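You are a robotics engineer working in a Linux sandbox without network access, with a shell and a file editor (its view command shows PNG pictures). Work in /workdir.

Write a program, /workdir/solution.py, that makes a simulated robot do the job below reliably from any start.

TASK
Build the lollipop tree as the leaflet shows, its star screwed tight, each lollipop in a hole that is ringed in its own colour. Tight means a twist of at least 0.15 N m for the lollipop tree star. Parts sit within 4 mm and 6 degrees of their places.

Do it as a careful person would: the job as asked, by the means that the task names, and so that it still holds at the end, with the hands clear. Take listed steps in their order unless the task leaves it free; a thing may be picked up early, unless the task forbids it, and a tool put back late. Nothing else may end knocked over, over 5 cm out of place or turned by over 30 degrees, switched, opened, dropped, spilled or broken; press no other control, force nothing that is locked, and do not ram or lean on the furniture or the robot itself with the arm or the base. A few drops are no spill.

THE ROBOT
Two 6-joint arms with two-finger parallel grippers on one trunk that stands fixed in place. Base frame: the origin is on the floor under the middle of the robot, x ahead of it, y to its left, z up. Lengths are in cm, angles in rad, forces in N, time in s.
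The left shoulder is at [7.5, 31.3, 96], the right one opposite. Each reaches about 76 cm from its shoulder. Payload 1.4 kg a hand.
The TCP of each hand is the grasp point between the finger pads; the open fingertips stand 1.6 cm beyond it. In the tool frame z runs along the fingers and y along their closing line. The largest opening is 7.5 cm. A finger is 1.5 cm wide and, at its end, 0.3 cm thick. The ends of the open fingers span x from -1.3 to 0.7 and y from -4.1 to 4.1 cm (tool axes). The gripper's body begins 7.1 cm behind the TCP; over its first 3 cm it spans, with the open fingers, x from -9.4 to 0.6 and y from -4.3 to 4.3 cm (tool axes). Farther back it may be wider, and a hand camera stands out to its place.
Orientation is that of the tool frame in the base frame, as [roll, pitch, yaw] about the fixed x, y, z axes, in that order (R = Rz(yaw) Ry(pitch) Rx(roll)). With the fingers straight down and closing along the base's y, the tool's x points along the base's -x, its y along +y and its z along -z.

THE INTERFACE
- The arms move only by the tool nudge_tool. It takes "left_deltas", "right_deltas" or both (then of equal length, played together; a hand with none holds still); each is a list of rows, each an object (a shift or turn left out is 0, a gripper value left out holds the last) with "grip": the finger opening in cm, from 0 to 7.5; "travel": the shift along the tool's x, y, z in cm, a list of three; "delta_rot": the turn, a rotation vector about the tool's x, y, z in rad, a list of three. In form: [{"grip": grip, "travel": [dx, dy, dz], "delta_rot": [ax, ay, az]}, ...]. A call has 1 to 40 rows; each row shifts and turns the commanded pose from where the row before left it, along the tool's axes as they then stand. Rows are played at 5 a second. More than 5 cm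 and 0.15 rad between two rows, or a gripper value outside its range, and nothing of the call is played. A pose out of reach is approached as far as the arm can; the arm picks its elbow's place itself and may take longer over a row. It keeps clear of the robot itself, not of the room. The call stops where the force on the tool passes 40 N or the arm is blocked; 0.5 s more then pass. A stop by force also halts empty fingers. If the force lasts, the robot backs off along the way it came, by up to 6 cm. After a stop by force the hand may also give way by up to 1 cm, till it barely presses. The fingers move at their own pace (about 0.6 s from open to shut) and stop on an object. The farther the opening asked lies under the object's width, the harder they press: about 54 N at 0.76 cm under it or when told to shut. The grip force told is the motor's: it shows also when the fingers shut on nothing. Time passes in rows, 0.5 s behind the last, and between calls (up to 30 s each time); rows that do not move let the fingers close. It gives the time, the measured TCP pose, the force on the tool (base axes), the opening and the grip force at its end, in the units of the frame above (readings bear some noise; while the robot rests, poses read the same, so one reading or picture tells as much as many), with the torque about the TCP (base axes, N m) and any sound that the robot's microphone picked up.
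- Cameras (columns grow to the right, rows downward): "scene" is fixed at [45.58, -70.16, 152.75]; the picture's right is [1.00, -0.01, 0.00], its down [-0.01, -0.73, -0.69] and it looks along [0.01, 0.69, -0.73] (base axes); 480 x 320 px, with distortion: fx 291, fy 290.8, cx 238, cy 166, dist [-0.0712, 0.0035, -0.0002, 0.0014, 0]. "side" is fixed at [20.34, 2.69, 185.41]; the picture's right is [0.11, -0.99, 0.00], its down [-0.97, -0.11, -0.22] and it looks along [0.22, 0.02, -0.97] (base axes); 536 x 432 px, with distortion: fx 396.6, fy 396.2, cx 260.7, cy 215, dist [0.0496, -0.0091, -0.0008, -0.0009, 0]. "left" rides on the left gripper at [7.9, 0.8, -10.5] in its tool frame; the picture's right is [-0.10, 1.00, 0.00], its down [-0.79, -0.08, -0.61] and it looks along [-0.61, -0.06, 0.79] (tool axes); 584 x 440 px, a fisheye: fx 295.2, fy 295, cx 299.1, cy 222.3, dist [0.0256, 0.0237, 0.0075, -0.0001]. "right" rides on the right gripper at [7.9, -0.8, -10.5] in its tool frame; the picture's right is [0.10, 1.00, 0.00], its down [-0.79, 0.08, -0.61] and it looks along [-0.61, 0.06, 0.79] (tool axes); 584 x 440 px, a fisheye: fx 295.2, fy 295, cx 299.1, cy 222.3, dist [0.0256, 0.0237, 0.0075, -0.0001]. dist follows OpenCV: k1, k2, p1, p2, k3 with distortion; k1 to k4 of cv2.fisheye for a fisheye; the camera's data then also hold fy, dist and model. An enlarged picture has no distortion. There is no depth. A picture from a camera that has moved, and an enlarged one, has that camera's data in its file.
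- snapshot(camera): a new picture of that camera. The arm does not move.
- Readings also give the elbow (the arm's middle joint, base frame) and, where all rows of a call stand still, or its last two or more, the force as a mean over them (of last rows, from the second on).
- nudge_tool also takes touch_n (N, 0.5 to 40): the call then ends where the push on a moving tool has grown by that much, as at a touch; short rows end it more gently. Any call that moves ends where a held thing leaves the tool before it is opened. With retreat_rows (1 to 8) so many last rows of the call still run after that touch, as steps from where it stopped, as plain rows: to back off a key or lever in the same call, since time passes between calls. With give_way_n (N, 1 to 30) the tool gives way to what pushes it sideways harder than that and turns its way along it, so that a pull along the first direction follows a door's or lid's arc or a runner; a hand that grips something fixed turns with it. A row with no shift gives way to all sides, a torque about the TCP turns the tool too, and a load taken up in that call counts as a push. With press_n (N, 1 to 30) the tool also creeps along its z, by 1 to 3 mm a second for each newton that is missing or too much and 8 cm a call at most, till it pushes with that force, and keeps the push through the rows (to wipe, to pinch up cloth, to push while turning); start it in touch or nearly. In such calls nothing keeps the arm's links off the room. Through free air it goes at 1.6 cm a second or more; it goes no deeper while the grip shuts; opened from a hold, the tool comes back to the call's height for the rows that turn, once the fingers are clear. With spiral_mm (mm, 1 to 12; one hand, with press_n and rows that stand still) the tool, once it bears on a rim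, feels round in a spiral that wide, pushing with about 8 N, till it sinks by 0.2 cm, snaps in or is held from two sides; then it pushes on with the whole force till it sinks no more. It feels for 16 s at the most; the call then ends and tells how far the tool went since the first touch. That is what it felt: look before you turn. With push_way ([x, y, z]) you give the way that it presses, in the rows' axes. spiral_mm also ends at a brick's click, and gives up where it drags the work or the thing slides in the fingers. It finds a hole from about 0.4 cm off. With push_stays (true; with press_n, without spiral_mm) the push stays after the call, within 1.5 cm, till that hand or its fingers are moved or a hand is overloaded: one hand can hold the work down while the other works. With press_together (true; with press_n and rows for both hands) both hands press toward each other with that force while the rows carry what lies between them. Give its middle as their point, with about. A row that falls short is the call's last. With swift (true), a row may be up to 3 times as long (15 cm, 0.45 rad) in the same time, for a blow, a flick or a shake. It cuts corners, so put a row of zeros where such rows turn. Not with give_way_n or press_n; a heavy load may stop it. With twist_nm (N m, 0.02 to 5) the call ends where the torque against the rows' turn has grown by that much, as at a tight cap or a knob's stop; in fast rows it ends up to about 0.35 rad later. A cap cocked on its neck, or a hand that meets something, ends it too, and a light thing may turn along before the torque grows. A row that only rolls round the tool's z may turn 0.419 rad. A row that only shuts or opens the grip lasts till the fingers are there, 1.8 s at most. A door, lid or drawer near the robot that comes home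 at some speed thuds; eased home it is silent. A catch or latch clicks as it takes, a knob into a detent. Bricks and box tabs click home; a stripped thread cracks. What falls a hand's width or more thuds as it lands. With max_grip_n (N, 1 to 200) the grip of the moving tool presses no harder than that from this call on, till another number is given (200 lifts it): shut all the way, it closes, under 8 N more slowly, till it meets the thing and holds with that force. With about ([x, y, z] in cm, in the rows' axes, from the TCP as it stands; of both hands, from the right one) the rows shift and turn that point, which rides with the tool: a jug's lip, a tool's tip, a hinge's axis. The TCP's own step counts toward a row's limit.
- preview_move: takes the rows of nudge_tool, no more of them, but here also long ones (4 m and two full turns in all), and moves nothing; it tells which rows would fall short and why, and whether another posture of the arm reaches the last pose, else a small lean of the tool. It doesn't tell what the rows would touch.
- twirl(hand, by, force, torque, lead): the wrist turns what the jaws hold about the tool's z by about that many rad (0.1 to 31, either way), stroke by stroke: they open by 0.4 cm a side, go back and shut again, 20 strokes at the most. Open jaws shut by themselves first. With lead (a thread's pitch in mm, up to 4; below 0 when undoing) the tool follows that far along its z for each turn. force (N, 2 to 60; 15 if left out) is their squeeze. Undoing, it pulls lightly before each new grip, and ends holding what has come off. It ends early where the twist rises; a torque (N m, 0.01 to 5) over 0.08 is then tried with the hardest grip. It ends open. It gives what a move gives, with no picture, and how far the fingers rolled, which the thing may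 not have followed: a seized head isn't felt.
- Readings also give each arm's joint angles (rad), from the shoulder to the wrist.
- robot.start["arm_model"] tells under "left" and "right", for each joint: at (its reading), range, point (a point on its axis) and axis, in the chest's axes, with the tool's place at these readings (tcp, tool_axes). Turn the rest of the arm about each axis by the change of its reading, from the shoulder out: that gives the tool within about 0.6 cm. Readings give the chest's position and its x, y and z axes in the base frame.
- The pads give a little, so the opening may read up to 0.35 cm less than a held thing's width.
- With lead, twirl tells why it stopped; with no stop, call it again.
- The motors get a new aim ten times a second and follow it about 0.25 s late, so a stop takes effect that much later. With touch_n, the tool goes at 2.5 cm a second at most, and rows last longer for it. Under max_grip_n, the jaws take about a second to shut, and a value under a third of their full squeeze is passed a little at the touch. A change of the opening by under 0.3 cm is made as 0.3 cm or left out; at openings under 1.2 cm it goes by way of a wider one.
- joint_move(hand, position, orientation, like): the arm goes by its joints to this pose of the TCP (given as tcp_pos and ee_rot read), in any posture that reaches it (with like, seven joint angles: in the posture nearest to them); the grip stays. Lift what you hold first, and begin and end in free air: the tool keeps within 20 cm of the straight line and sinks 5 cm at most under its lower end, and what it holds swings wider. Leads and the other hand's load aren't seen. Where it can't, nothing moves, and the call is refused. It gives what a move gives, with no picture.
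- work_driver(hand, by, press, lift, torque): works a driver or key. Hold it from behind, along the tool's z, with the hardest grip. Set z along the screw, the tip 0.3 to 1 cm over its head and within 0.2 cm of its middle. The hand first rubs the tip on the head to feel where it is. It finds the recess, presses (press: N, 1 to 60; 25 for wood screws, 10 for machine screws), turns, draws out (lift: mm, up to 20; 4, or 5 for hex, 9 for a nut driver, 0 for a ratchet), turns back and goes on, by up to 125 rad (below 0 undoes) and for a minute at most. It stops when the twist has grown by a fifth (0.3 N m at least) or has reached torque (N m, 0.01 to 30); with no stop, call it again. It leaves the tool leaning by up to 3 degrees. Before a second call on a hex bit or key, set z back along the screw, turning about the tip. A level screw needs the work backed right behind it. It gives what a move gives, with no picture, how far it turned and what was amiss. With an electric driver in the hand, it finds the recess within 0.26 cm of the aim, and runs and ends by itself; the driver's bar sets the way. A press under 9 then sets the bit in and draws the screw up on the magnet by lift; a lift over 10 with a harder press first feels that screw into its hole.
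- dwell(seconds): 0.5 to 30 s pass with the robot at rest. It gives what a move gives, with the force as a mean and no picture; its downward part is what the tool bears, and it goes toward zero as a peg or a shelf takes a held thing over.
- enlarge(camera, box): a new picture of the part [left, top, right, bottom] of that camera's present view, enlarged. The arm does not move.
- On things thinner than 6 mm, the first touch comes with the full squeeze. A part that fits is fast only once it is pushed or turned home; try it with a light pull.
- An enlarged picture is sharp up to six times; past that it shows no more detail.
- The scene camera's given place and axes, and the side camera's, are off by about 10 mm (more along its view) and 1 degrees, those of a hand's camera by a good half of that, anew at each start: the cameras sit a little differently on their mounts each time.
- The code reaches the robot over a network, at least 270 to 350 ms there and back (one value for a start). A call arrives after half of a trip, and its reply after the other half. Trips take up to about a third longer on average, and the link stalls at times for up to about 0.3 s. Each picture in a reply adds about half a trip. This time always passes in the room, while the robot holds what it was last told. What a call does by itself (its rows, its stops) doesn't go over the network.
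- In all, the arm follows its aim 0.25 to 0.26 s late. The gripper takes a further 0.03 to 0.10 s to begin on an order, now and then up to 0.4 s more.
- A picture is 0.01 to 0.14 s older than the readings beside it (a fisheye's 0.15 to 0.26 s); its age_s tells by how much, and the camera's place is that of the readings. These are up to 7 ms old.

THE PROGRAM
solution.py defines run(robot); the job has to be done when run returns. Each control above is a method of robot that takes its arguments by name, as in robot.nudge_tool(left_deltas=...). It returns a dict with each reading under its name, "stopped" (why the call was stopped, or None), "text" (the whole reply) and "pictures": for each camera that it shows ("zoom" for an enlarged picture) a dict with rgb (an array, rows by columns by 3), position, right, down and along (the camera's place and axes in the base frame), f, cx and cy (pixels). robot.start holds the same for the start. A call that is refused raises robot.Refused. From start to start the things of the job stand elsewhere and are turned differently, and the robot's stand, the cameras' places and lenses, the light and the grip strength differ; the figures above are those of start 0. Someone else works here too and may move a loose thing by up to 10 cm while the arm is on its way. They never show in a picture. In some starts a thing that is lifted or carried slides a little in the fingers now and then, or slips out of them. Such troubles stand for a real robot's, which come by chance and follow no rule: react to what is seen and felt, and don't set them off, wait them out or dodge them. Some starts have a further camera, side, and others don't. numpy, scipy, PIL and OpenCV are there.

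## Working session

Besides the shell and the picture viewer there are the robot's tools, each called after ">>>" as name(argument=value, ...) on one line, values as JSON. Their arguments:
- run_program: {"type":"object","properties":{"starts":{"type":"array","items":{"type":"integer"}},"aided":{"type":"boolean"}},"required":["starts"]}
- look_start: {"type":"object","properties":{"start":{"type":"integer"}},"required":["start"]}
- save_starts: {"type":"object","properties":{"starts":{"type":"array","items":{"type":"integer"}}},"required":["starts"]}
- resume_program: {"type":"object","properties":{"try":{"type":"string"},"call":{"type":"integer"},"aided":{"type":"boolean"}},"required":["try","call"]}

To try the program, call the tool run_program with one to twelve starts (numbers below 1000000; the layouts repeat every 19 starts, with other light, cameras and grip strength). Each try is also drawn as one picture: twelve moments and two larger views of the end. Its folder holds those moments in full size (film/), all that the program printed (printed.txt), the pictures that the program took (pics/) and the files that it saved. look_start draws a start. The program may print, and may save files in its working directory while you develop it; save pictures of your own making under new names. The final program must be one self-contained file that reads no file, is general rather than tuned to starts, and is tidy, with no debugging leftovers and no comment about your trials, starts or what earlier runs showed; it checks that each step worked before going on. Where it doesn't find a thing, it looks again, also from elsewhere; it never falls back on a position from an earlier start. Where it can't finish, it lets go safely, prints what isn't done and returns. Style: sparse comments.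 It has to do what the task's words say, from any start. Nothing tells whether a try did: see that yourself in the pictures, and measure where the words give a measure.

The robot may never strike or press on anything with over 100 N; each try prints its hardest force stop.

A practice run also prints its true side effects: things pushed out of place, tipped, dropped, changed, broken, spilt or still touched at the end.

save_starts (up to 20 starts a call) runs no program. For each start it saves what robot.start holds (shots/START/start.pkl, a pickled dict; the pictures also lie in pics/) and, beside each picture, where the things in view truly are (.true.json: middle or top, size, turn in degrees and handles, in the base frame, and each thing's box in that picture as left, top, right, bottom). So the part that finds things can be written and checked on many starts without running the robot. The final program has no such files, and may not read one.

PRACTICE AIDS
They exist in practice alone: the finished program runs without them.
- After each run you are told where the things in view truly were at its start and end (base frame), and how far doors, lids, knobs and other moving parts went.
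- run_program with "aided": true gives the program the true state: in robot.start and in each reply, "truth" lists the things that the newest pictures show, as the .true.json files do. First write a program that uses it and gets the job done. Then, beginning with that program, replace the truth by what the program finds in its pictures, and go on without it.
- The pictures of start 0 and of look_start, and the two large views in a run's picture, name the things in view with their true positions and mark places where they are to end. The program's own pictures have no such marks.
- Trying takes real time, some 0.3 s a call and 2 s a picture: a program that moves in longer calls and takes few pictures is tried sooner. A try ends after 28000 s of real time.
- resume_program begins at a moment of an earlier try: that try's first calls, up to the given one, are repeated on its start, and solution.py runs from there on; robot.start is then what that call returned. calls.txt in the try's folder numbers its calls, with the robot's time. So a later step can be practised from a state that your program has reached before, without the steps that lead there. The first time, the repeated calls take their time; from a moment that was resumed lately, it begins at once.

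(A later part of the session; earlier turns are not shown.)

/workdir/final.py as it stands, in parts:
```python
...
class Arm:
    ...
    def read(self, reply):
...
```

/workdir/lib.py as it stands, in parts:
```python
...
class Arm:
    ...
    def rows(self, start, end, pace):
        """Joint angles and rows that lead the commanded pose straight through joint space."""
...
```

>>> run_program(starts=[42,61,15], aided=true)

```text
start 42: the program ran to its end; ended at 222 s after 153 calls; force stops 0; side effects: none; picture: runs/067_start42/film.png
truly, at the start (base frame, cm): lollipop tree trunk middle [38.0, 20.0, 83.0], turned -90.0 degrees; lollipop tree upper tier middle [36.7, 30.1, 76.4], turned 99.0 degrees; lollipop tree bead middle [38.0, -16.0, 76.2], turned -90.0 degrees; red ball lollipop middle [70.7, 32.7, 74.9], turned 162.0 degrees; orange ball lollipop middle [56.6, -22.4, 79.3], turned -90.0 degrees; green ball lollipop middle [49.4, -28.6, 79.3], turned -90.0 degrees; blue ball lollipop middle [60.5, 43.4, 75.3], turned 99.0 degrees; purple ball lollipop middle [54.7, -39.7, 76.2], turned -109.0 degrees; red ball lollipop middle [61.2, 24.0, 75.3], turned 131.0 degrees; orange ball lollipop middle [41.6, 43.4, 75.3], turned -160.0 degrees; green ball lollipop middle [60.8, -39.1, 76.2], turned -118.0 degrees; blue ball lollipop middle [56.6, 26.4, 79.3], turned -90.0 degrees; purple ball lollipop middle [47.5, 40.8, 76.2], turned 49.0 degrees; pink ball lollipop middle [49.6, -16.5, 79.3], turned -90.0 degrees; pink ball lollipop middle [53.9, 44.7, 76.2], turned -24.0 degrees; pink ball lollipop middle [56.4, -16.4, 79.3], turned -90.0 degrees
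truly, at the end (base frame, cm): lollipop tree trunk middle [48.5, 2.0, 83.6], turned -90.0 degrees; lollipop tree upper tier middle [36.7, 30.1, 76.4], turned 99.0 degrees; lollipop tree bead middle [38.0, -16.0, 76.2], turned -90.0 degrees; red ball lollipop middle [70.7, 32.7, 74.9], turned 162.0 degrees; orange ball lollipop middle [56.6, -22.4, 79.3], turned -90.0 degrees; green ball lollipop middle [49.4, -28.6, 79.3], turned -90.0 degrees; blue ball lollipop middle [60.5, 43.4, 75.3], turned 99.0 degrees; purple ball lollipop middle [54.7, -39.7, 76.2], turned -109.0 degrees; red ball lollipop middle [61.2, 24.0, 75.3], turned 131.0 degrees; orange ball lollipop middle [41.6, 43.4, 75.3], turned -160.0 degrees; green ball lollipop middle [60.8, -39.1, 76.2], turned -118.0 degrees; blue ball lollipop middle [56.6, 26.4, 79.3], turned -90.0 degrees; purple ball lollipop middle [47.5, 40.8, 76.2], turned 49.0 degrees; pink ball lollipop middle [49.6, -16.5, 79.3], turned -90.0 degrees; pink ball lollipop middle [53.9, 44.7, 76.2], turned -24.0 degrees; pink ball lollipop middle [56.4, -16.4, 79.3], turned -90.0 degrees
Not done: star (not tight)

start 61: the program ran to its end; ended at 213 s after 149 calls; force stops 0; side effects: none; picture: runs/067_start61/film.png
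truly, at the start (base frame, cm): lollipop tree trunk middle [38.0, 20.0, 83.0], turned -90.0 degrees; lollipop tree upper tier middle [36.7, 30.1, 76.4], turned 99.0 degrees; lollipop tree bead middle [38.0, -16.0, 76.2], turned -90.0 degrees; red ball lollipop middle [70.7, 32.7, 74.9], turned 162.0 degrees; orange ball lollipop middle [56.6, -22.4, 79.3], turned -90.0 degrees; green ball lollipop middle [49.4, -28.6, 79.3], turned -90.0 degrees; blue ball lollipop middle [60.5, 43.4, 75.3], turned 99.0 degrees; purple ball lollipop middle [54.7, -39.7, 76.2], turned -109.0 degrees; red ball lollipop middle [61.2, 24.0, 75.3], turned 131.0 degrees; orange ball lollipop middle [41.6, 43.4, 75.3], turned -160.0 degrees; green ball lollipop middle [60.8, -39.1, 76.2], turned -118.0 degrees; blue ball lollipop middle [56.6, 26.4, 79.3], turned -90.0 degrees; purple ball lollipop middle [47.5, 40.8, 76.2], turned 49.0 degrees; pink ball lollipop middle [49.6, -16.5, 79.3], turned -90.0 degrees; pink ball lollipop middle [53.9, 44.7, 76.2], turned -24.0 degrees; pink ball lollipop middle [56.4, -16.4, 79.3], turned -90.0 degrees
truly, at the end (base frame, cm): lollipop tree trunk middle [48.5, 2.0, 83.6], turned -90.0 degrees; lollipop tree upper tier middle [36.7, 30.1, 76.4], turned 99.0 degrees; lollipop tree bead middle [38.0, -16.0, 76.2], turned -90.0 degrees; red ball lollipop middle [70.7, 32.7, 74.9], turned 162.0 degrees; orange ball lollipop middle [56.6, -22.4, 79.3], turned -90.0 degrees; green ball lollipop middle [49.4, -28.6, 79.3], turned -90.0 degrees; blue ball lollipop middle [60.5, 43.4, 75.3], turned 99.0 degrees; purple ball lollipop middle [54.7, -39.7, 76.2], turned -109.0 degrees; red ball lollipop middle [61.2, 24.0, 75.3], turned 131.0 degrees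; orange ball lollipop middle [41.6, 43.4, 75.3], turned -160.0 degrees; green ball lollipop middle [60.8, -39.1, 76.2], turned -118.0 degrees; blue ball lollipop middle [56.6, 26.4, 79.3], turned -90.0 degrees; purple ball lollipop middle [47.5, 40.8, 76.2], turned 49.0 degrees; pink ball lollipop middle [49.6, -16.5, 79.3], turned -90.0 degrees; pink ball lollipop middle [53.9, 44.7, 76.2], turned -24.0 degrees; pink ball lollipop middle [56.4, -16.4, 79.3], turned -90.0 degrees
Not done: star (not tight)

start 15: the program ran to its end; ended at 252 s after 167 calls; force stops 0; side effects: none; picture: runs/067_start15/film.png
truly, at the start (base frame, cm): lollipop tree trunk middle [46.5, 29.1, 76.3], turned -179.0 degrees; lollipop tree upper tier middle [37.5, 33.0, 76.4], turned -90.0 degrees; lollipop tree bead middle [38.0, -16.0, 76.2], turned -90.0 degrees; red ball lollipop middle [50.9, 41.6, 76.2], turned 3.0 degrees; orange ball lollipop middle [56.6, -22.4, 79.3], turned -90.0 degrees; green ball lollipop middle [46.4, -39.9, 76.2], turned -163.0 degrees; blue ball lollipop middle [69.1, 21.2, 75.3], turned 0.0 degrees; purple ball lollipop middle [56.6, -28.4, 79.3], turned -90.0 degrees; red ball lollipop middle [28.0, 22.4, 76.2], turned 156.0 degrees; orange ball lollipop middle [45.5, 44.1, 75.3], turned 172.0 degrees; green ball lollipop middle [57.7, -40.5, 76.2], turned 141.0 degrees; blue ball lollipop middle [56.6, 26.4, 79.3], turned -90.0 degrees; purple ball lollipop middle [39.1, 43.5, 76.2], turned -104.0 degrees; pink ball lollipop middle [49.6, -16.5, 79.3], turned -90.0 degrees; pink ball lollipop middle [51.9, 31.5, 76.2], turned 15.0 degrees; pink ball lollipop middle [56.4, -16.4, 79.3], turned -90.0 degrees
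truly, at the end (base frame, cm): lollipop tree trunk middle [48.5, 2.0, 83.6], turned -91.0 degrees; lollipop tree upper tier middle [37.5, 33.0, 76.4], turned -90.0 degrees; lollipop tree bead middle [38.0, -16.0, 76.2], turned -90.0 degrees; red ball lollipop middle [50.9, 41.6, 76.2], turned 3.0 degrees; orange ball lollipop middle [56.6, -22.4, 79.3], turned -90.0 degrees; green ball lollipop middle [46.4, -39.9, 76.2], turned -163.0 degrees; blue ball lollipop middle [69.1, 21.2, 75.3], turned 0.0 degrees; purple ball lollipop middle [56.6, -28.4, 79.3], turned -90.0 degrees; red ball lollipop middle [28.0, 22.4, 76.2], turned 156.0 degrees; orange ball lollipop middle [45.5, 44.1, 75.3], turned 172.0 degrees; green ball lollipop middle [57.7, -40.5, 76.2], turned 141.0 degrees; blue ball lollipop middle [56.6, 26.4, 79.3], turned -90.0 degrees; purple ball lollipop middle [39.1, 43.5, 76.2], turned -104.0 degrees; pink ball lollipop middle [49.6, -16.4, 79.3], turned -90.0 degrees; pink ball lollipop middle [51.9, 31.5, 76.2], turned 15.0 degrees; pink ball lollipop middle [56.4, -16.4, 79.3], turned -90.0 degrees
Not done: star (not tight)
```

```bash
cd /workdir; for s in 42 61 15; do echo == $s; grep "hold\|TROUBLE\|left \[" runs/067_start$s/log.txt | cut -c1-150; grep -c "  to " runs/067_start$s/log.txt; done; cp final.py final_v2.py; cp final_v2.py solution.py; md5sum solution.py; python -c "exec(open('solution.py').read())"; grep -n "#D\|LOG\|SHOT\|SAVE\|truth\|open(" solution.py | head
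```

```text
== 42
130    hold trunk left [ 3.92 -0.02  8.59] [-0.44 -0.   -0.9 ] moved [-0.55 -0.02  0.16] 4.13 q 0.67
134    hold trunk left [ 4.01 -0.2   8.73] [-0.43  0.01 -0.9 ] moved [ 0.09 -0.18  0.15] 0.74 q 0.85
141    hold trunk left [ 3.9  -0.01  8.72] [-0.43  0.   -0.9 ] moved [-0.11  0.19 -0.02] 0.6 q 0.8
151    left [ 0.2  -0.11 -0.19] [-0.01  0.    1.  ] ([48.5, 2.0, 83.6], 0, -90.0) 216.6
14
== 61
133    hold trunk left [ 4.4  -0.05  8.42] [-0.49  0.01 -0.87] moved [-0.06 -0.05  0.01] 0.72 q 0.64
137    hold trunk left [ 4.4  -0.05  8.45] [-0.49  0.01 -0.87] moved [-0.   -0.    0.03] 0.09 q 0.84
147    left [ 0.37 -0.   -0.16] [-0.01  0.    1.  ] ([48.5, 2.0, 83.6], 0, -90.0) 208.2
8
== 15
131    hold trunk left [-4.21 -0.04  1.43] [ 1.    0.02 -0.06] moved [ 0.17 -0.04  0.5 ] 3.43 q 0.67
134    hold trunk left [-4.29  0.07  1.07] [1.   0.01 0.04] moved [-0.08  0.11 -0.36] 5.49 q 0.87
137    hold trunk right [-4.17 -0.04  1.05] [1.   0.01 0.02] moved [ 0.12 -0.12 -0.01] 0.92 q 0.77
149    hold trunk right [5.88 0.02 7.51] [-0.64  0.   -0.77] moved [0.04 0.02 0.03] 0.26 q 0.88
155    hold trunk right [5.75 0.02 7.48] [-0.64 -0.   -0.77] moved [-0.13  0.01 -0.03] 0.55 q 0.82
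165    left [ 0.05  0.3  -0.14] [-0.    0.06  1.  ] ([48.5, 2.0, 83.6], 0, -91.0) 247.0
8
c0da9f140acaef2242db188d49c21ffc  solution.py
```

>>> run_program(starts=[97,98,99,101,102])

```text
start 97: the program ran to its end; ended at 3258 s after 2010 calls; force stops 0; side effects: none; picture: runs/068_start97/film.png
truly, at the start (base frame, cm): lollipop tree trunk middle [37.3, 20.5, 82.9], turned -50.0 degrees; lollipop tree upper tier middle [43.3, 33.6, 76.4], turned 44.0 degrees; lollipop tree bead middle [43.0, -21.0, 76.2], turned -90.0 degrees; red ball lollipop middle [55.3, 40.5, 76.2], turned -40.0 degrees; orange ball lollipop middle [57.7, -46.1, 76.2], turned -113.0 degrees; green ball lollipop middle [54.4, -33.6, 79.3], turned -90.0 degrees; blue ball lollipop middle [66.7, 31.9, 76.2], turned -25.0 degrees; purple ball lollipop middle [66.6, -44.4, 76.2], turned -121.0 degrees; red ball lollipop middle [45.6, 19.9, 76.2], turned 46.0 degrees; orange ball lollipop middle [56.7, 19.1, 76.1], turned -172.0 degrees; green ball lollipop middle [61.6, -39.4, 79.3], turned -90.0 degrees; blue ball lollipop middle [61.6, 21.4, 79.3], turned -90.0 degrees; purple ball lollipop middle [54.6, 27.6, 79.3], turned -90.0 degrees; pink ball lollipop middle [54.6, -21.5, 79.3], turned -90.0 degrees; pink ball lollipop middle [60.5, 41.9, 76.2], turned 30.0 degrees; pink ball lollipop middle [61.4, -21.4, 79.3], turned -90.0 degrees
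truly, at the end (base frame, cm): lollipop tree trunk middle [53.3, -3.1, 83.6], turned -95.0 degrees; lollipop tree upper tier middle [53.3, -3.1, 86.5], turned -6.0 degrees; lollipop tree bead middle [53.3, -3.2, 89.4], turned -90.0 degrees; red ball lollipop middle [62.0, -3.9, 80.0], turned -74.0 degrees; orange ball lollipop middle [60.5, -8.8, 80.0], turned 140.0 degrees; green ball lollipop middle [56.0, -11.4, 80.0], turned -52.0 degrees; blue ball lollipop middle [49.9, -11.2, 80.0], turned -125.0 degrees; purple ball lollipop middle [45.8, -7.5, 80.0], turned -80.0 degrees; red ball lollipop middle [44.2, -2.7, 80.0], turned -128.0 degrees; orange ball lollipop middle [46.2, 2.7, 80.0], turned 29.0 degrees; green ball lollipop middle [51.0, 5.7, 80.0], turned -69.0 degrees; blue ball lollipop middle [56.5, 5.4, 80.0], turned -112.0 degrees; purple ball lollipop middle [61.0, 1.8, 80.0], turned -139.0 degrees; pink ball lollipop middle [56.1, -6.6, 89.7], turned -91.0 degrees; pink ball lollipop middle [49.7, -6.2, 89.7], turned 45.0 degrees; pink ball lollipop middle [50.4, 0.2, 89.7], turned -74.0 degrees
Setback: the orange lollipop got lost
Setback: the blue lollipop cannot be pushed
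Setback: the red lollipop cannot be pushed
Setback: the red lollipop cannot be pushed
Setback: the red lollipop cannot be pushed
Setback: the red lollipop cannot be pushed
Setback: the blue lollipop cannot be pushed
Setback: the red lollipop cannot be pushed
The lollipop tree is built.

start 98: the program ran to its end; ended at 3109 s after 2062 calls; force stops 0; side effects: none; picture: runs/068_start98/film.png
truly, at the start (base frame, cm): lollipop tree trunk middle [33.9, 25.9, 82.9], turned -30.0 degrees; lollipop tree upper tier middle [34.9, 42.2, 76.4], turned 60.0 degrees; lollipop tree bead middle [38.0, -11.0, 76.2], turned -90.0 degrees; red ball lollipop middle [57.3, 46.8, 76.2], turned -114.0 degrees; orange ball lollipop middle [56.6, -17.4, 79.3], turned -90.0 degrees; green ball lollipop middle [44.3, -32.2, 76.2], turned 90.0 degrees; blue ball lollipop middle [42.7, 27.3, 76.2], turned 25.0 degrees; purple ball lollipop middle [56.6, -23.4, 79.3], turned -90.0 degrees; red ball lollipop middle [59.4, 26.6, 76.2], turned 18.0 degrees; orange ball lollipop middle [53.2, 39.0, 76.2], turned 10.0 degrees; green ball lollipop middle [59.5, -32.9, 76.2], turned -15.0 degrees; blue ball lollipop middle [56.6, 31.4, 79.3], turned -90.0 degrees; purple ball lollipop middle [47.3, 51.3, 76.2], turned -50.0 degrees; pink ball lollipop middle [49.6, -11.5, 79.3], turned -90.0 degrees; pink ball lollipop middle [46.8, 42.5, 76.2], turned 72.0 degrees; pink ball lollipop middle [56.4, -11.4, 79.3], turned -90.0 degrees
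truly, at the end (base frame, cm): lollipop tree trunk middle [48.4, 6.9, 83.6], turned -1.0 degrees; lollipop tree upper tier middle [48.4, 6.9, 86.5], turned -2.0 degrees; lollipop tree bead middle [48.4, 7.0, 89.4], turned -70.0 degrees; red ball lollipop middle [57.1, 6.3, 80.0], turned 145.0 degrees; orange ball lollipop middle [55.7, 1.4, 80.0], turned -38.0 degrees; green ball lollipop middle [45.8, 15.7, 80.0], turned 129.0 degrees; blue ball lollipop middle [45.4, -1.8, 80.0], turned 48.0 degrees; purple ball lollipop middle [41.4, 1.7, 80.0], turned -54.0 degrees; red ball lollipop middle [39.3, 7.2, 80.0], turned 130.0 degrees; orange ball lollipop middle [41.1, 12.5, 80.0], turned 119.0 degrees; green ball lollipop middle [50.5, -1.6, 80.0], turned 129.0 degrees; blue ball lollipop middle [51.4, 15.6, 80.0], turned -125.0 degrees; purple ball lollipop middle [55.4, 12.2, 80.0], turned 12.0 degrees; pink ball lollipop middle [51.7, 10.0, 89.7], turned -71.0 degrees; pink ball lollipop middle [45.0, 3.6, 89.7], turned 34.0 degrees; pink ball lollipop middle [45.2, 10.3, 89.7], turned -68.0 degrees
Setback: the red lollipop got lost
Setback: the red lollipop cannot be pushed
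Setback: the red lollipop cannot be pushed
Setback: the red lollipop cannot be pushed
Setback: the red lollipop cannot be pushed
Setback: the orange lollipop cannot be pushed
Setback: the orange lollipop cannot be pushed
The lollipop tree is built.

start 99: the program ran to its end; ended at 2254 s after 1422 calls; force stops 0; side effects: none; picture: runs/068_start99/film.png
truly, at the start (base frame, cm): lollipop tree trunk middle [38.0, 20.0, 83.0], turned -90.0 degrees; lollipop tree upper tier middle [36.7, 30.1, 76.4], turned 99.0 degrees; lollipop tree bead middle [38.0, -16.0, 76.2], turned -90.0 degrees; red ball lollipop middle [70.7, 32.7, 74.9], turned 162.0 degrees; orange ball lollipop middle [56.6, -22.4, 79.3], turned -90.0 degrees; green ball lollipop middle [49.4, -28.6, 79.3], turned -90.0 degrees; blue ball lollipop middle [60.5, 43.4, 75.3], turned 99.0 degrees; purple ball lollipop middle [54.7, -39.7, 76.2], turned -109.0 degrees; red ball lollipop middle [61.2, 24.0, 75.3], turned 131.0 degrees; orange ball lollipop middle [41.6, 43.4, 75.3], turned -160.0 degrees; green ball lollipop middle [60.8, -39.1, 76.2], turned -118.0 degrees; blue ball lollipop middle [56.6, 26.4, 79.3], turned -90.0 degrees; purple ball lollipop middle [47.5, 40.8, 76.2], turned 49.0 degrees; pink ball lollipop middle [49.6, -16.5, 79.3], turned -90.0 degrees; pink ball lollipop middle [53.9, 44.7, 76.2], turned -24.0 degrees; pink ball lollipop middle [56.4, -16.4, 79.3], turned -90.0 degrees
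truly, at the end (base frame, cm): lollipop tree trunk middle [47.3, 2.1, 83.6], turned -102.0 degrees; lollipop tree upper tier middle [47.3, 2.0, 86.5], turned -12.0 degrees; lollipop tree bead middle [47.3, 2.0, 89.4], turned -99.0 degrees; red ball lollipop middle [56.0, 0.2, 80.0], turned 166.0 degrees; orange ball lollipop middle [53.6, -4.0, 80.0], turned -66.0 degrees; green ball lollipop middle [48.6, -7.1, 80.0], turned -63.0 degrees; blue ball lollipop middle [43.1, -6.0, 80.0], turned 14.0 degrees; purple ball lollipop middle [55.3, 5.6, 80.0], turned -152.0 degrees; red ball lollipop middle [38.3, 3.6, 80.0], turned 75.0 degrees; orange ball lollipop middle [41.0, 8.6, 80.0], turned 56.0 degrees; green ball lollipop middle [46.1, 11.1, 80.0], turned -111.0 degrees; blue ball lollipop middle [51.7, 10.1, 80.0], turned -141.0 degrees; purple ball lollipop middle [39.0, -1.9, 80.0], turned -138.0 degrees; pink ball lollipop middle [51.0, 4.4, 89.7], turned -122.0 degrees; pink ball lollipop middle [43.6, -0.4, 89.7], turned -129.0 degrees; pink ball lollipop middle [44.8, 5.7, 89.7], turned -90.0 degrees
Setback: the blue lollipop cannot be pushed
The lollipop tree is built.

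start 101: the program ran to its end; ended at 2392 s after 1519 calls; force stops 0; side effects: none; picture: runs/068_start101/film.png
truly, at the start (base frame, cm): lollipop tree trunk middle [33.9, 25.9, 82.9], turned 59.0 degrees; lollipop tree upper tier middle [22.1, 42.3, 76.4], turned -171.0 degrees; lollipop tree bead middle [28.0, -11.0, 76.2], turned -90.0 degrees; red ball lollipop middle [43.0, 48.9, 76.2], turned 60.0 degrees; orange ball lollipop middle [43.5, -35.3, 75.3], turned 19.0 degrees; green ball lollipop middle [28.4, -32.0, 76.2], turned -20.0 degrees; blue ball lollipop middle [26.5, 28.9, 76.2], turned -59.0 degrees; purple ball lollipop middle [46.6, -23.4, 79.3], turned -90.0 degrees; red ball lollipop middle [46.8, 23.8, 77.3], turned -10.0 degrees; orange ball lollipop middle [40.2, 29.9, 78.0], turned 61.0 degrees; green ball lollipop middle [50.2, -35.5, 76.2], turned -152.0 degrees; blue ball lollipop middle [44.1, 35.6, 75.8], turned -9.0 degrees; purple ball lollipop middle [40.6, 42.0, 76.2], turned 91.0 degrees; pink ball lollipop middle [39.6, -11.5, 79.3], turned -90.0 degrees; pink ball lollipop middle [35.3, 50.4, 76.2], turned -69.0 degrees; pink ball lollipop middle [34.5, -35.1, 76.2], turned -113.0 degrees
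truly, at the end (base frame, cm): lollipop tree trunk middle [38.5, 6.9, 83.6], turned 0.0 degrees; lollipop tree upper tier middle [38.4, 7.0, 86.5], turned 90.0 degrees; lollipop tree bead middle [38.4, 7.0, 89.4], turned -67.0 degrees; red ball lollipop middle [47.6, 6.7, 80.0], turned 98.0 degrees; orange ball lollipop middle [45.8, 1.5, 80.0], turned -145.0 degrees; green ball lollipop middle [41.2, -1.7, 80.0], turned -162.0 degrees; blue ball lollipop middle [35.5, -1.6, 80.0], turned -57.0 degrees; purple ball lollipop middle [45.9, 12.3, 80.0], turned -120.0 degrees; red ball lollipop middle [29.3, 7.0, 80.0], turned 92.0 degrees; orange ball lollipop middle [31.2, 12.4, 80.0], turned -170.0 degrees; green ball lollipop middle [35.7, 15.7, 80.0], turned 147.0 degrees; blue ball lollipop middle [41.4, 15.6, 80.0], turned -13.0 degrees; purple ball lollipop middle [30.9, 1.7, 80.0], turned -34.0 degrees; pink ball lollipop middle [41.7, 10.3, 89.7], turned -67.0 degrees; pink ball lollipop middle [35.3, 3.5, 89.7], turned 39.0 degrees; pink ball lollipop middle [35.1, 10.1, 89.7], turned -167.0 degrees
The lollipop tree is built.

start 102: the program ran to its end; ended at 3987 s after 2523 calls; force stops 0; side effects: none; picture: runs/068_start102/film.png
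truly, at the start (base frame, cm): lollipop tree trunk middle [33.5, 26.5, 82.9], turned 147.0 degrees; lollipop tree upper tier middle [32.4, 39.0, 76.4], turned -105.0 degrees; lollipop tree bead middle [38.0, -11.0, 76.2], turned -90.0 degrees; red ball lollipop middle [51.6, 38.4, 76.2], turned -145.0 degrees; orange ball lollipop middle [56.6, -17.4, 79.3], turned -90.0 degrees; green ball lollipop middle [51.9, -32.8, 76.2], turned -132.0 degrees; blue ball lollipop middle [61.7, 25.8, 76.2], turned -55.0 degrees; purple ball lollipop middle [56.6, -23.4, 79.3], turned -90.0 degrees; red ball lollipop middle [56.4, 25.6, 79.3], turned -90.0 degrees; orange ball lollipop middle [56.0, 50.4, 76.2], turned 45.0 degrees; green ball lollipop middle [56.6, -29.4, 79.3], turned -90.0 degrees; blue ball lollipop middle [52.3, 31.4, 76.2], turned -178.0 degrees; purple ball lollipop middle [51.1, 43.1, 76.2], turned 30.0 degrees; pink ball lollipop middle [45.1, -35.2, 75.3], turned 47.0 degrees; pink ball lollipop middle [47.1, 32.4, 76.2], turned -8.0 degrees; pink ball lollipop middle [56.4, -11.4, 79.3], turned -90.0 degrees
truly, at the end (base frame, cm): lollipop tree trunk middle [48.0, 7.1, 83.6], turned 173.0 degrees; lollipop tree upper tier middle [48.0, 7.1, 86.5], turned -96.0 degrees; lollipop tree bead middle [48.0, 7.1, 89.4], turned -99.0 degrees; red ball lollipop middle [39.3, 7.7, 80.0], turned 77.0 degrees; orange ball lollipop middle [54.9, 1.0, 80.0], turned -65.0 degrees; green ball lollipop middle [46.1, 16.0, 80.0], turned -92.0 degrees; blue ball lollipop middle [44.3, -1.3, 80.0], turned -137.0 degrees; purple ball lollipop middle [55.5, 11.8, 80.0], turned 83.0 degrees; red ball lollipop middle [56.4, 6.2, 80.0], turned -123.0 degrees; orange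 ball lollipop middle [41.2, 13.2, 80.0], turned 18.0 degrees; green ball lollipop middle [49.9, -1.8, 80.0], turned -60.0 degrees; blue ball lollipop middle [51.6, 15.5, 80.0], turned -67.0 degrees; purple ball lollipop middle [40.7, 2.4, 80.0], turned 54.0 degrees; pink ball lollipop middle [44.5, 4.2, 89.7], turned -28.0 degrees; pink ball lollipop middle [45.0, 10.6, 89.7], turned -75.0 degrees; pink ball lollipop middle [50.7, 3.6, 89.7], turned -74.0 degrees
Setback: the purple lollipop got lost
Setback: the red lollipop cannot be pushed
Setback: the blue lollipop cannot be pushed
Setback: the red lollipop cannot be pushed
Setback: the red lollipop cannot be pushed
Setback: the red lollipop cannot be pushed
Setback: the orange lollipop cannot be pushed
Setback: the purple lollipop cannot be pushed
The lollipop tree is built.
```

```bash
cd /workdir; for s in 97 98 99 101 102; do ls runs/068_start$s/pics | grep -v json | tail -14 | tr '\n' ' '; echo; done; ls runs/068_start97 runs/068_start97/film
```

```text
948_zoom.png 950_zoom.png 956_zoom.png 960_zoom.png 963_zoom.png 964_zoom.png 966_zoom.png 972_zoom.png 973_zoom.png 979_zoom.png 984_zoom.png 988_zoom.png 993_zoom.png 995_zoom.png 
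941_zoom.png 944_zoom.png 947_zoom.png 949_zoom.png 957_zoom.png 958_zoom.png 964_zoom.png 970_zoom.png 974_zoom.png 977_zoom.png 979_zoom.png 987_zoom.png 991_zoom.png 999_zoom.png 
935_zoom.png 939_zoom.png 949_zoom.png 958_zoom.png 963_zoom.png 966_zoom.png 968_zoom.png 978_zoom.png 981_zoom.png 984_zoom.png 985_zoom.png 987_zoom.png 996_zoom.png 997_zoom.png 
932_zoom.png 934_zoom.png 941_zoom.png 942_zoom.png 948_zoom.png 958_zoom.png 963_zoom.png 968_zoom.png 970_zoom.png 979_zoom.png 983_zoom.png 992_zoom.png 996_zoom.png 999_zoom.png 
932_zoom.png 938_zoom.png 948_zoom.png 952_zoom.png 957_zoom.png 959_zoom.png 968_zoom.png 971_zoom.png 974_zoom.png 976_zoom.png 987_zoom.png 988_zoom.png 994_zoom.png 996_zoom.png 
runs/068_start97:
calls.txt
film
film.png
pics
printed.txt
solution.py

runs/068_start97/film:
00_0s.png
01_71s.png
02_161s.png
03_335s.png
04_641s.png
05_879s.png
06_1083s.png
07_1478s.png
08_2016s.png
09_2484s.png
10_2900s.png
11_3258s.png
```

View /workdir/runs/068_start97/film.png

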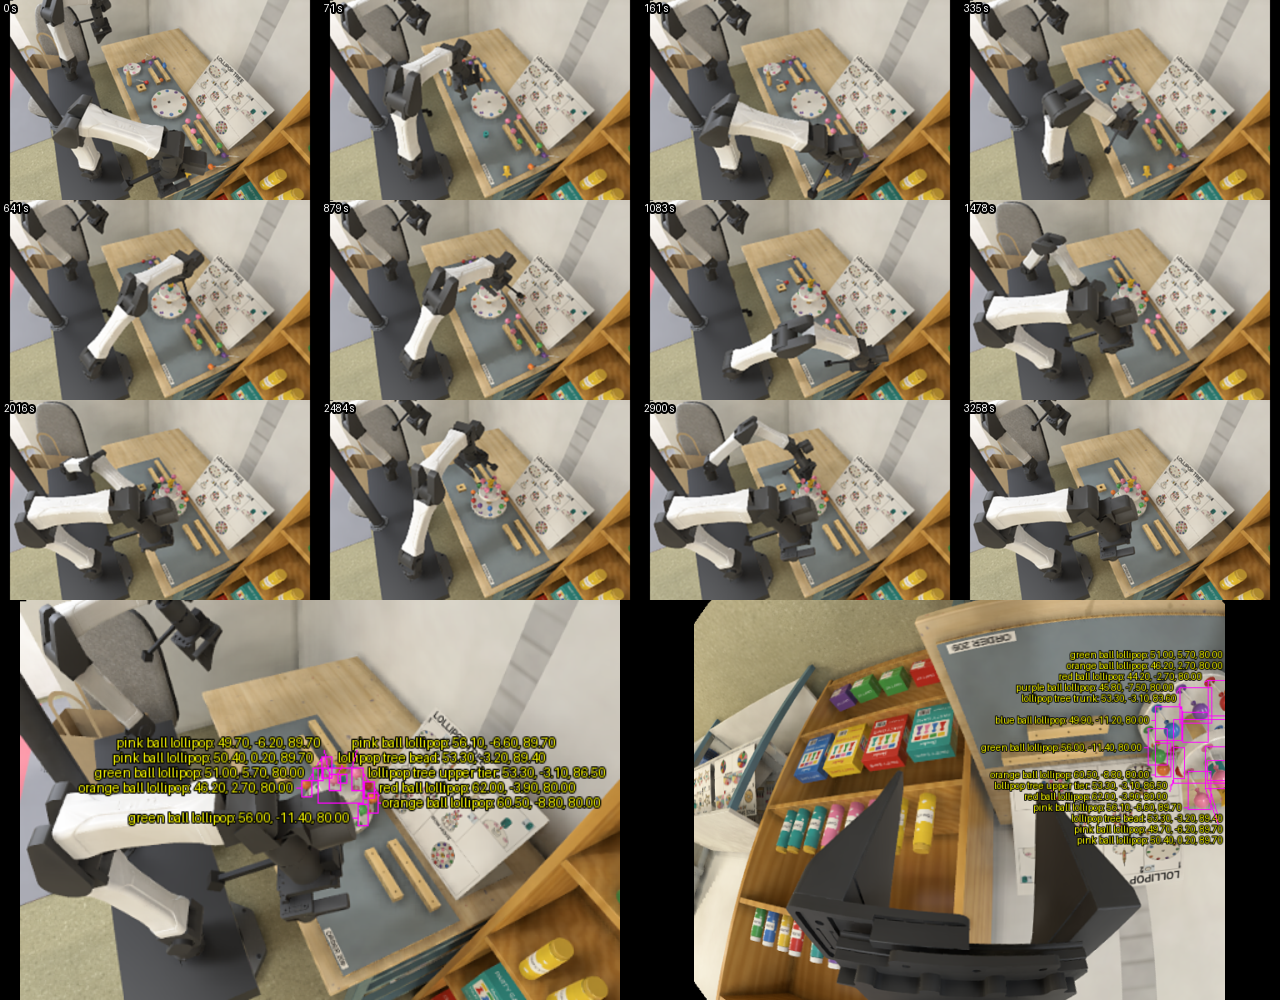

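```bash
cd /workdir; cat > ends.py <<'E'
import sys,glob,re,cv2,numpy as np
run=sys.argv[1]; rows=[]
for s in sys.argv[2:]:
    fs=sorted(glob.glob(f'runs/{run}_start{s}/pics/*_zoom.png'),key=lambda f:int(re.findall(r'(\d+)_zoom',f)[0]))
    row=[]
    for f in [fs[-6],fs[-4],fs[-2],fs[-1]]:
        im=cv2.resize(cv2.imread(f),(480,480),interpolation=cv2.INTER_AREA)
        cv2.putText(im,s+' '+f.split('/')[-1][:-9],(5,25),0,.8,(0,255,255),2); row.append(im)
    rows.append(np.hstack(row))
cv2.imwrite('a.png',np.vstack(rows[:3]))
if rows[3:]: cv2.imwrite('b.png',np.vstack(rows[3:]))
E
python ends.py 068 97 98 99 101 102
```

```text
(no output)
```

View /workdir/a.png

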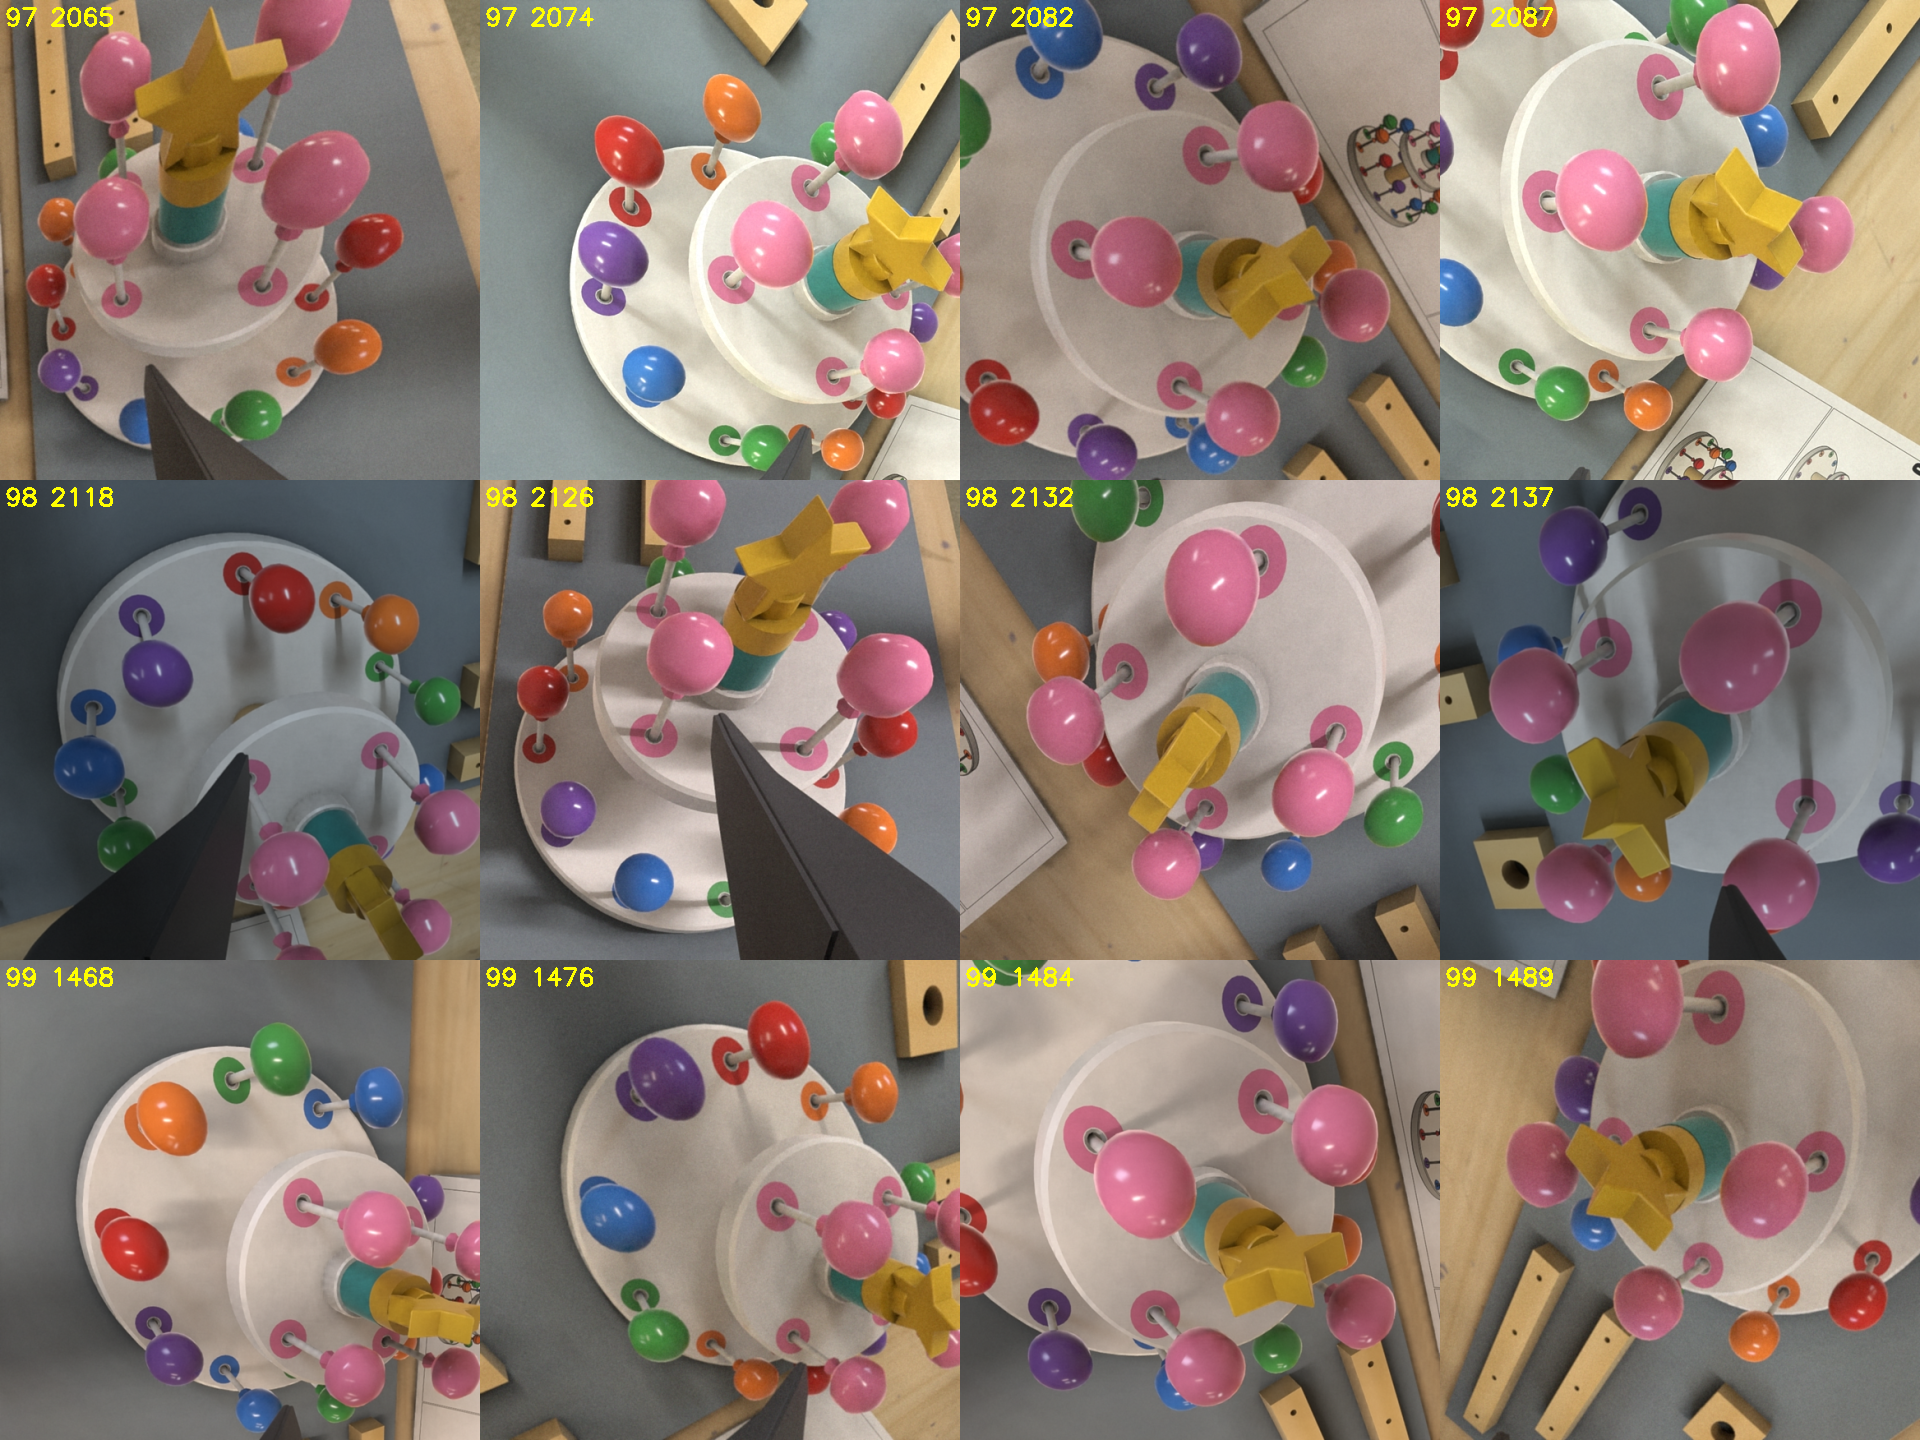

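View /workdir/b.png

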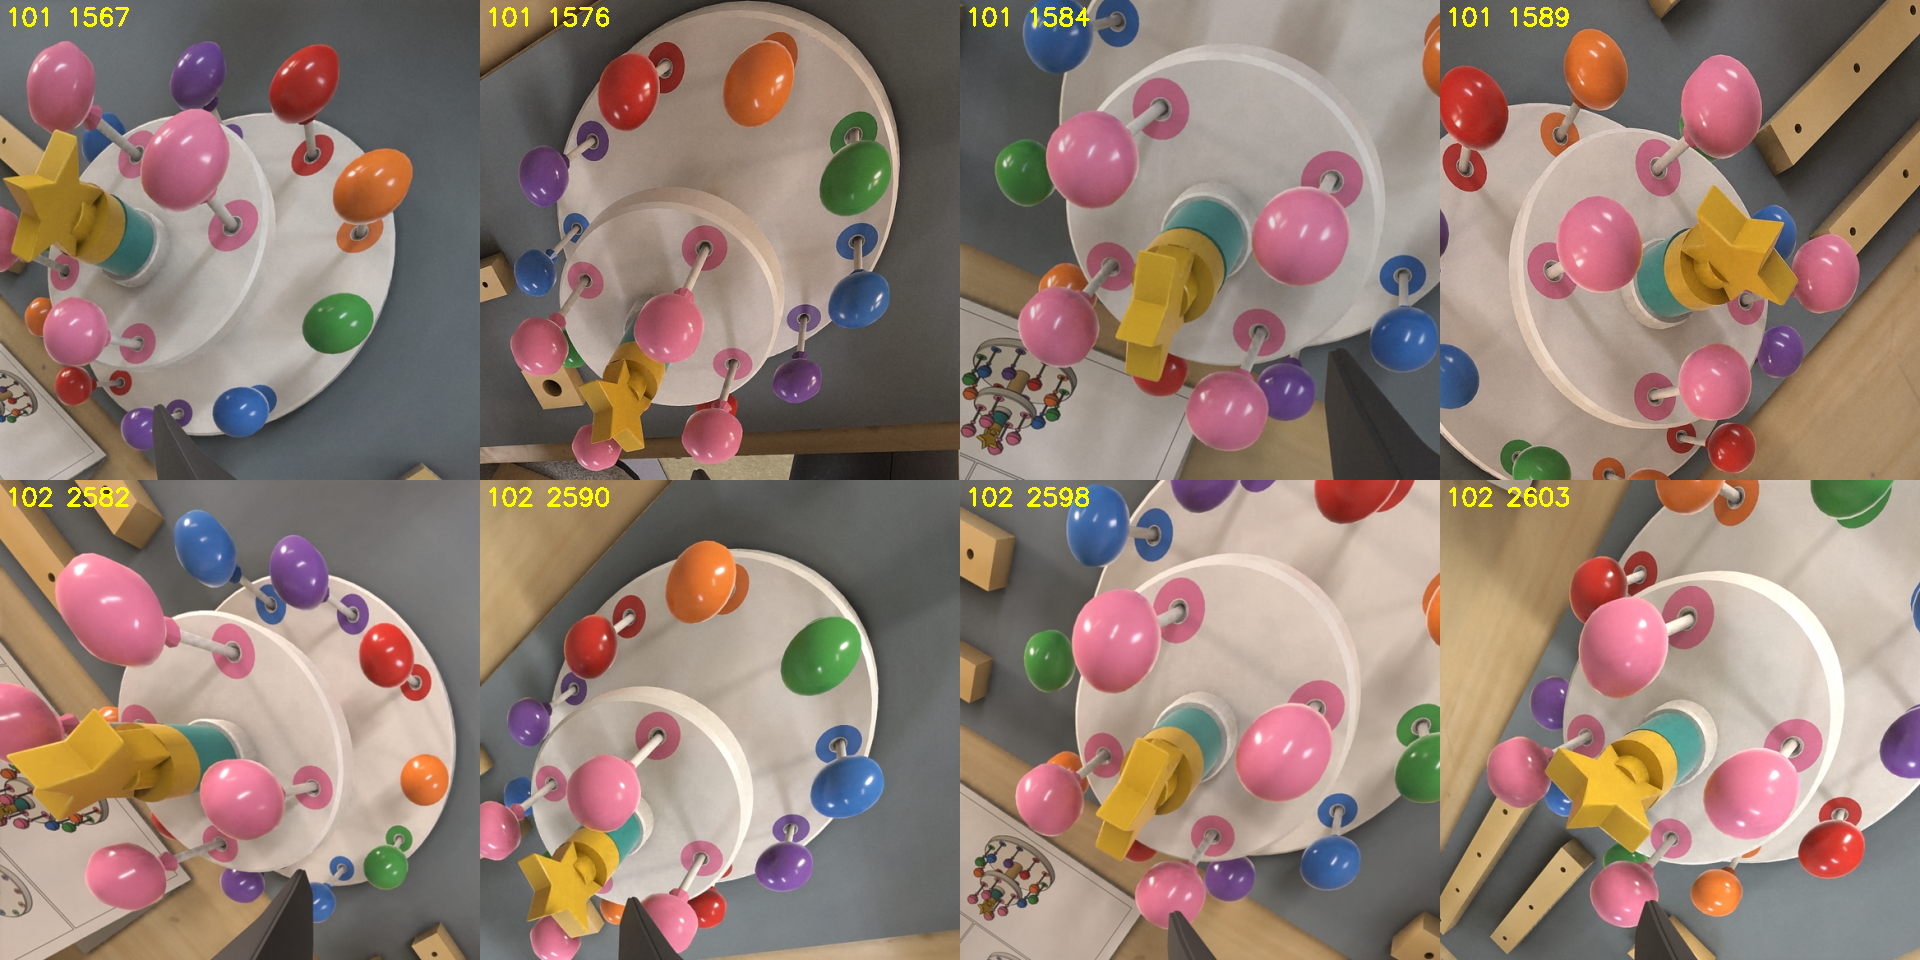

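```bash
cd /workdir; cat > chk.py <<'E'
import numpy as np
D={
97:((53.3,-3.1),[(62.0,-3.9),(60.5,-8.8),(56.0,-11.4),(49.9,-11.2),(45.8,-7.5),(44.2,-2.7),(46.2,2.7),(51.0,5.7),(56.5,5.4),(61.0,1.8)],-6,[(56.1,-6.6),(49.7,-6.2),(50.4,.2)]),
98:((48.4,6.9),[(57.1,6.3),(55.7,1.4),(45.8,15.7),(45.4,-1.8),(41.4,1.7),(39.3,7.2),(41.1,12.5),(50.5,-1.6),(51.4,15.6),(55.4,12.2)],-2,[(51.7,10.0),(45.0,3.6),(45.2,10.3)]),
99:((47.3,2.05),[(56.0,.2),(53.6,-4.0),(48.6,-7.1),(43.1,-6.0),(55.3,5.6),(38.3,3.6),(41.0,8.6),(46.1,11.1),(51.7,10.1),(39.0,-1.9)],-12,[(51.0,4.4),(43.6,-.4),(44.8,5.7)]),
101:((38.45,6.95),[(47.6,6.7),(45.8,1.5),(41.2,-1.7),(35.5,-1.6),(45.9,12.3),(29.3,7.0),(31.2,12.4),(35.7,15.7),(41.4,15.6),(30.9,1.7)],0,[(41.7,10.3),(35.3,3.5),(35.1,10.1)]),
102:((48.0,7.1),[(39.3,7.7),(54.9,1.0),(46.1,16.0),(44.3,-1.3),(55.5,11.8),(56.4,6.2),(41.2,13.2),(49.9,-1.8),(51.6,15.5),(40.7,2.4)],-6,[(44.5,4.2),(45.0,10.6),(50.7,3.6)]),
}
try: D.update(eval(open('more.txt').read()))
except FileNotFoundError: pass
for s,(c,b,y,p) in D.items():
    c=complex(*c); b=np.array([complex(*x) for x in b])-c; p=np.array([complex(*x) for x in p])-c
    def off(z,R,n,a0,yaw):
        h=R*np.exp(1j*np.radians(a0+yaw+np.arange(n)*360/n)); return np.abs(z[:,None]-h).min(1)*10
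    yaw=min(np.arange(y-2,y+2,.1),key=lambda a:np.std(off(b,8.8,10,0,a)))
    print(s,'yaw',round(yaw,1),'base',np.sort(off(b,8.8,10,0,yaw)).round(1),'pink',off(p,4.6,4,45,y).round(1))
E
python chk.py; md5sum solution.py final_v2.py
```

```text
97 yaw -4.1 base [1.  1.9 2.5 3.2 3.4 3.6 3.9 4.  4.7 6.3] pink [1.2 2.1 2.7]
98 yaw -1.5 base [3.1 3.3 3.5 3.8 3.8 4.  4.  4.  4.1 4.1] pink [0.7 1.7 0.7]
99 yaw -10.1 base [2.9 2.9 3.1 3.1 3.3 3.4 3.5 3.8 4.  4.4] pink [2.2 1.7 2.1]
101 yaw -0.6 base [2.5 2.7 2.8 3.4 3.5 3.5 3.7 3.7 3.8 4.1] pink [1.  2.2 1.4]
102 yaw -5.9 base [3.  3.  3.1 3.1 3.4 3.5 3.6 3.8 4.2 4.2] pink [0.8 1.3 2.1]
c0da9f140acaef2242db188d49c21ffc  solution.py
c0da9f140acaef2242db188d49c21ffc  final_v2.py
```

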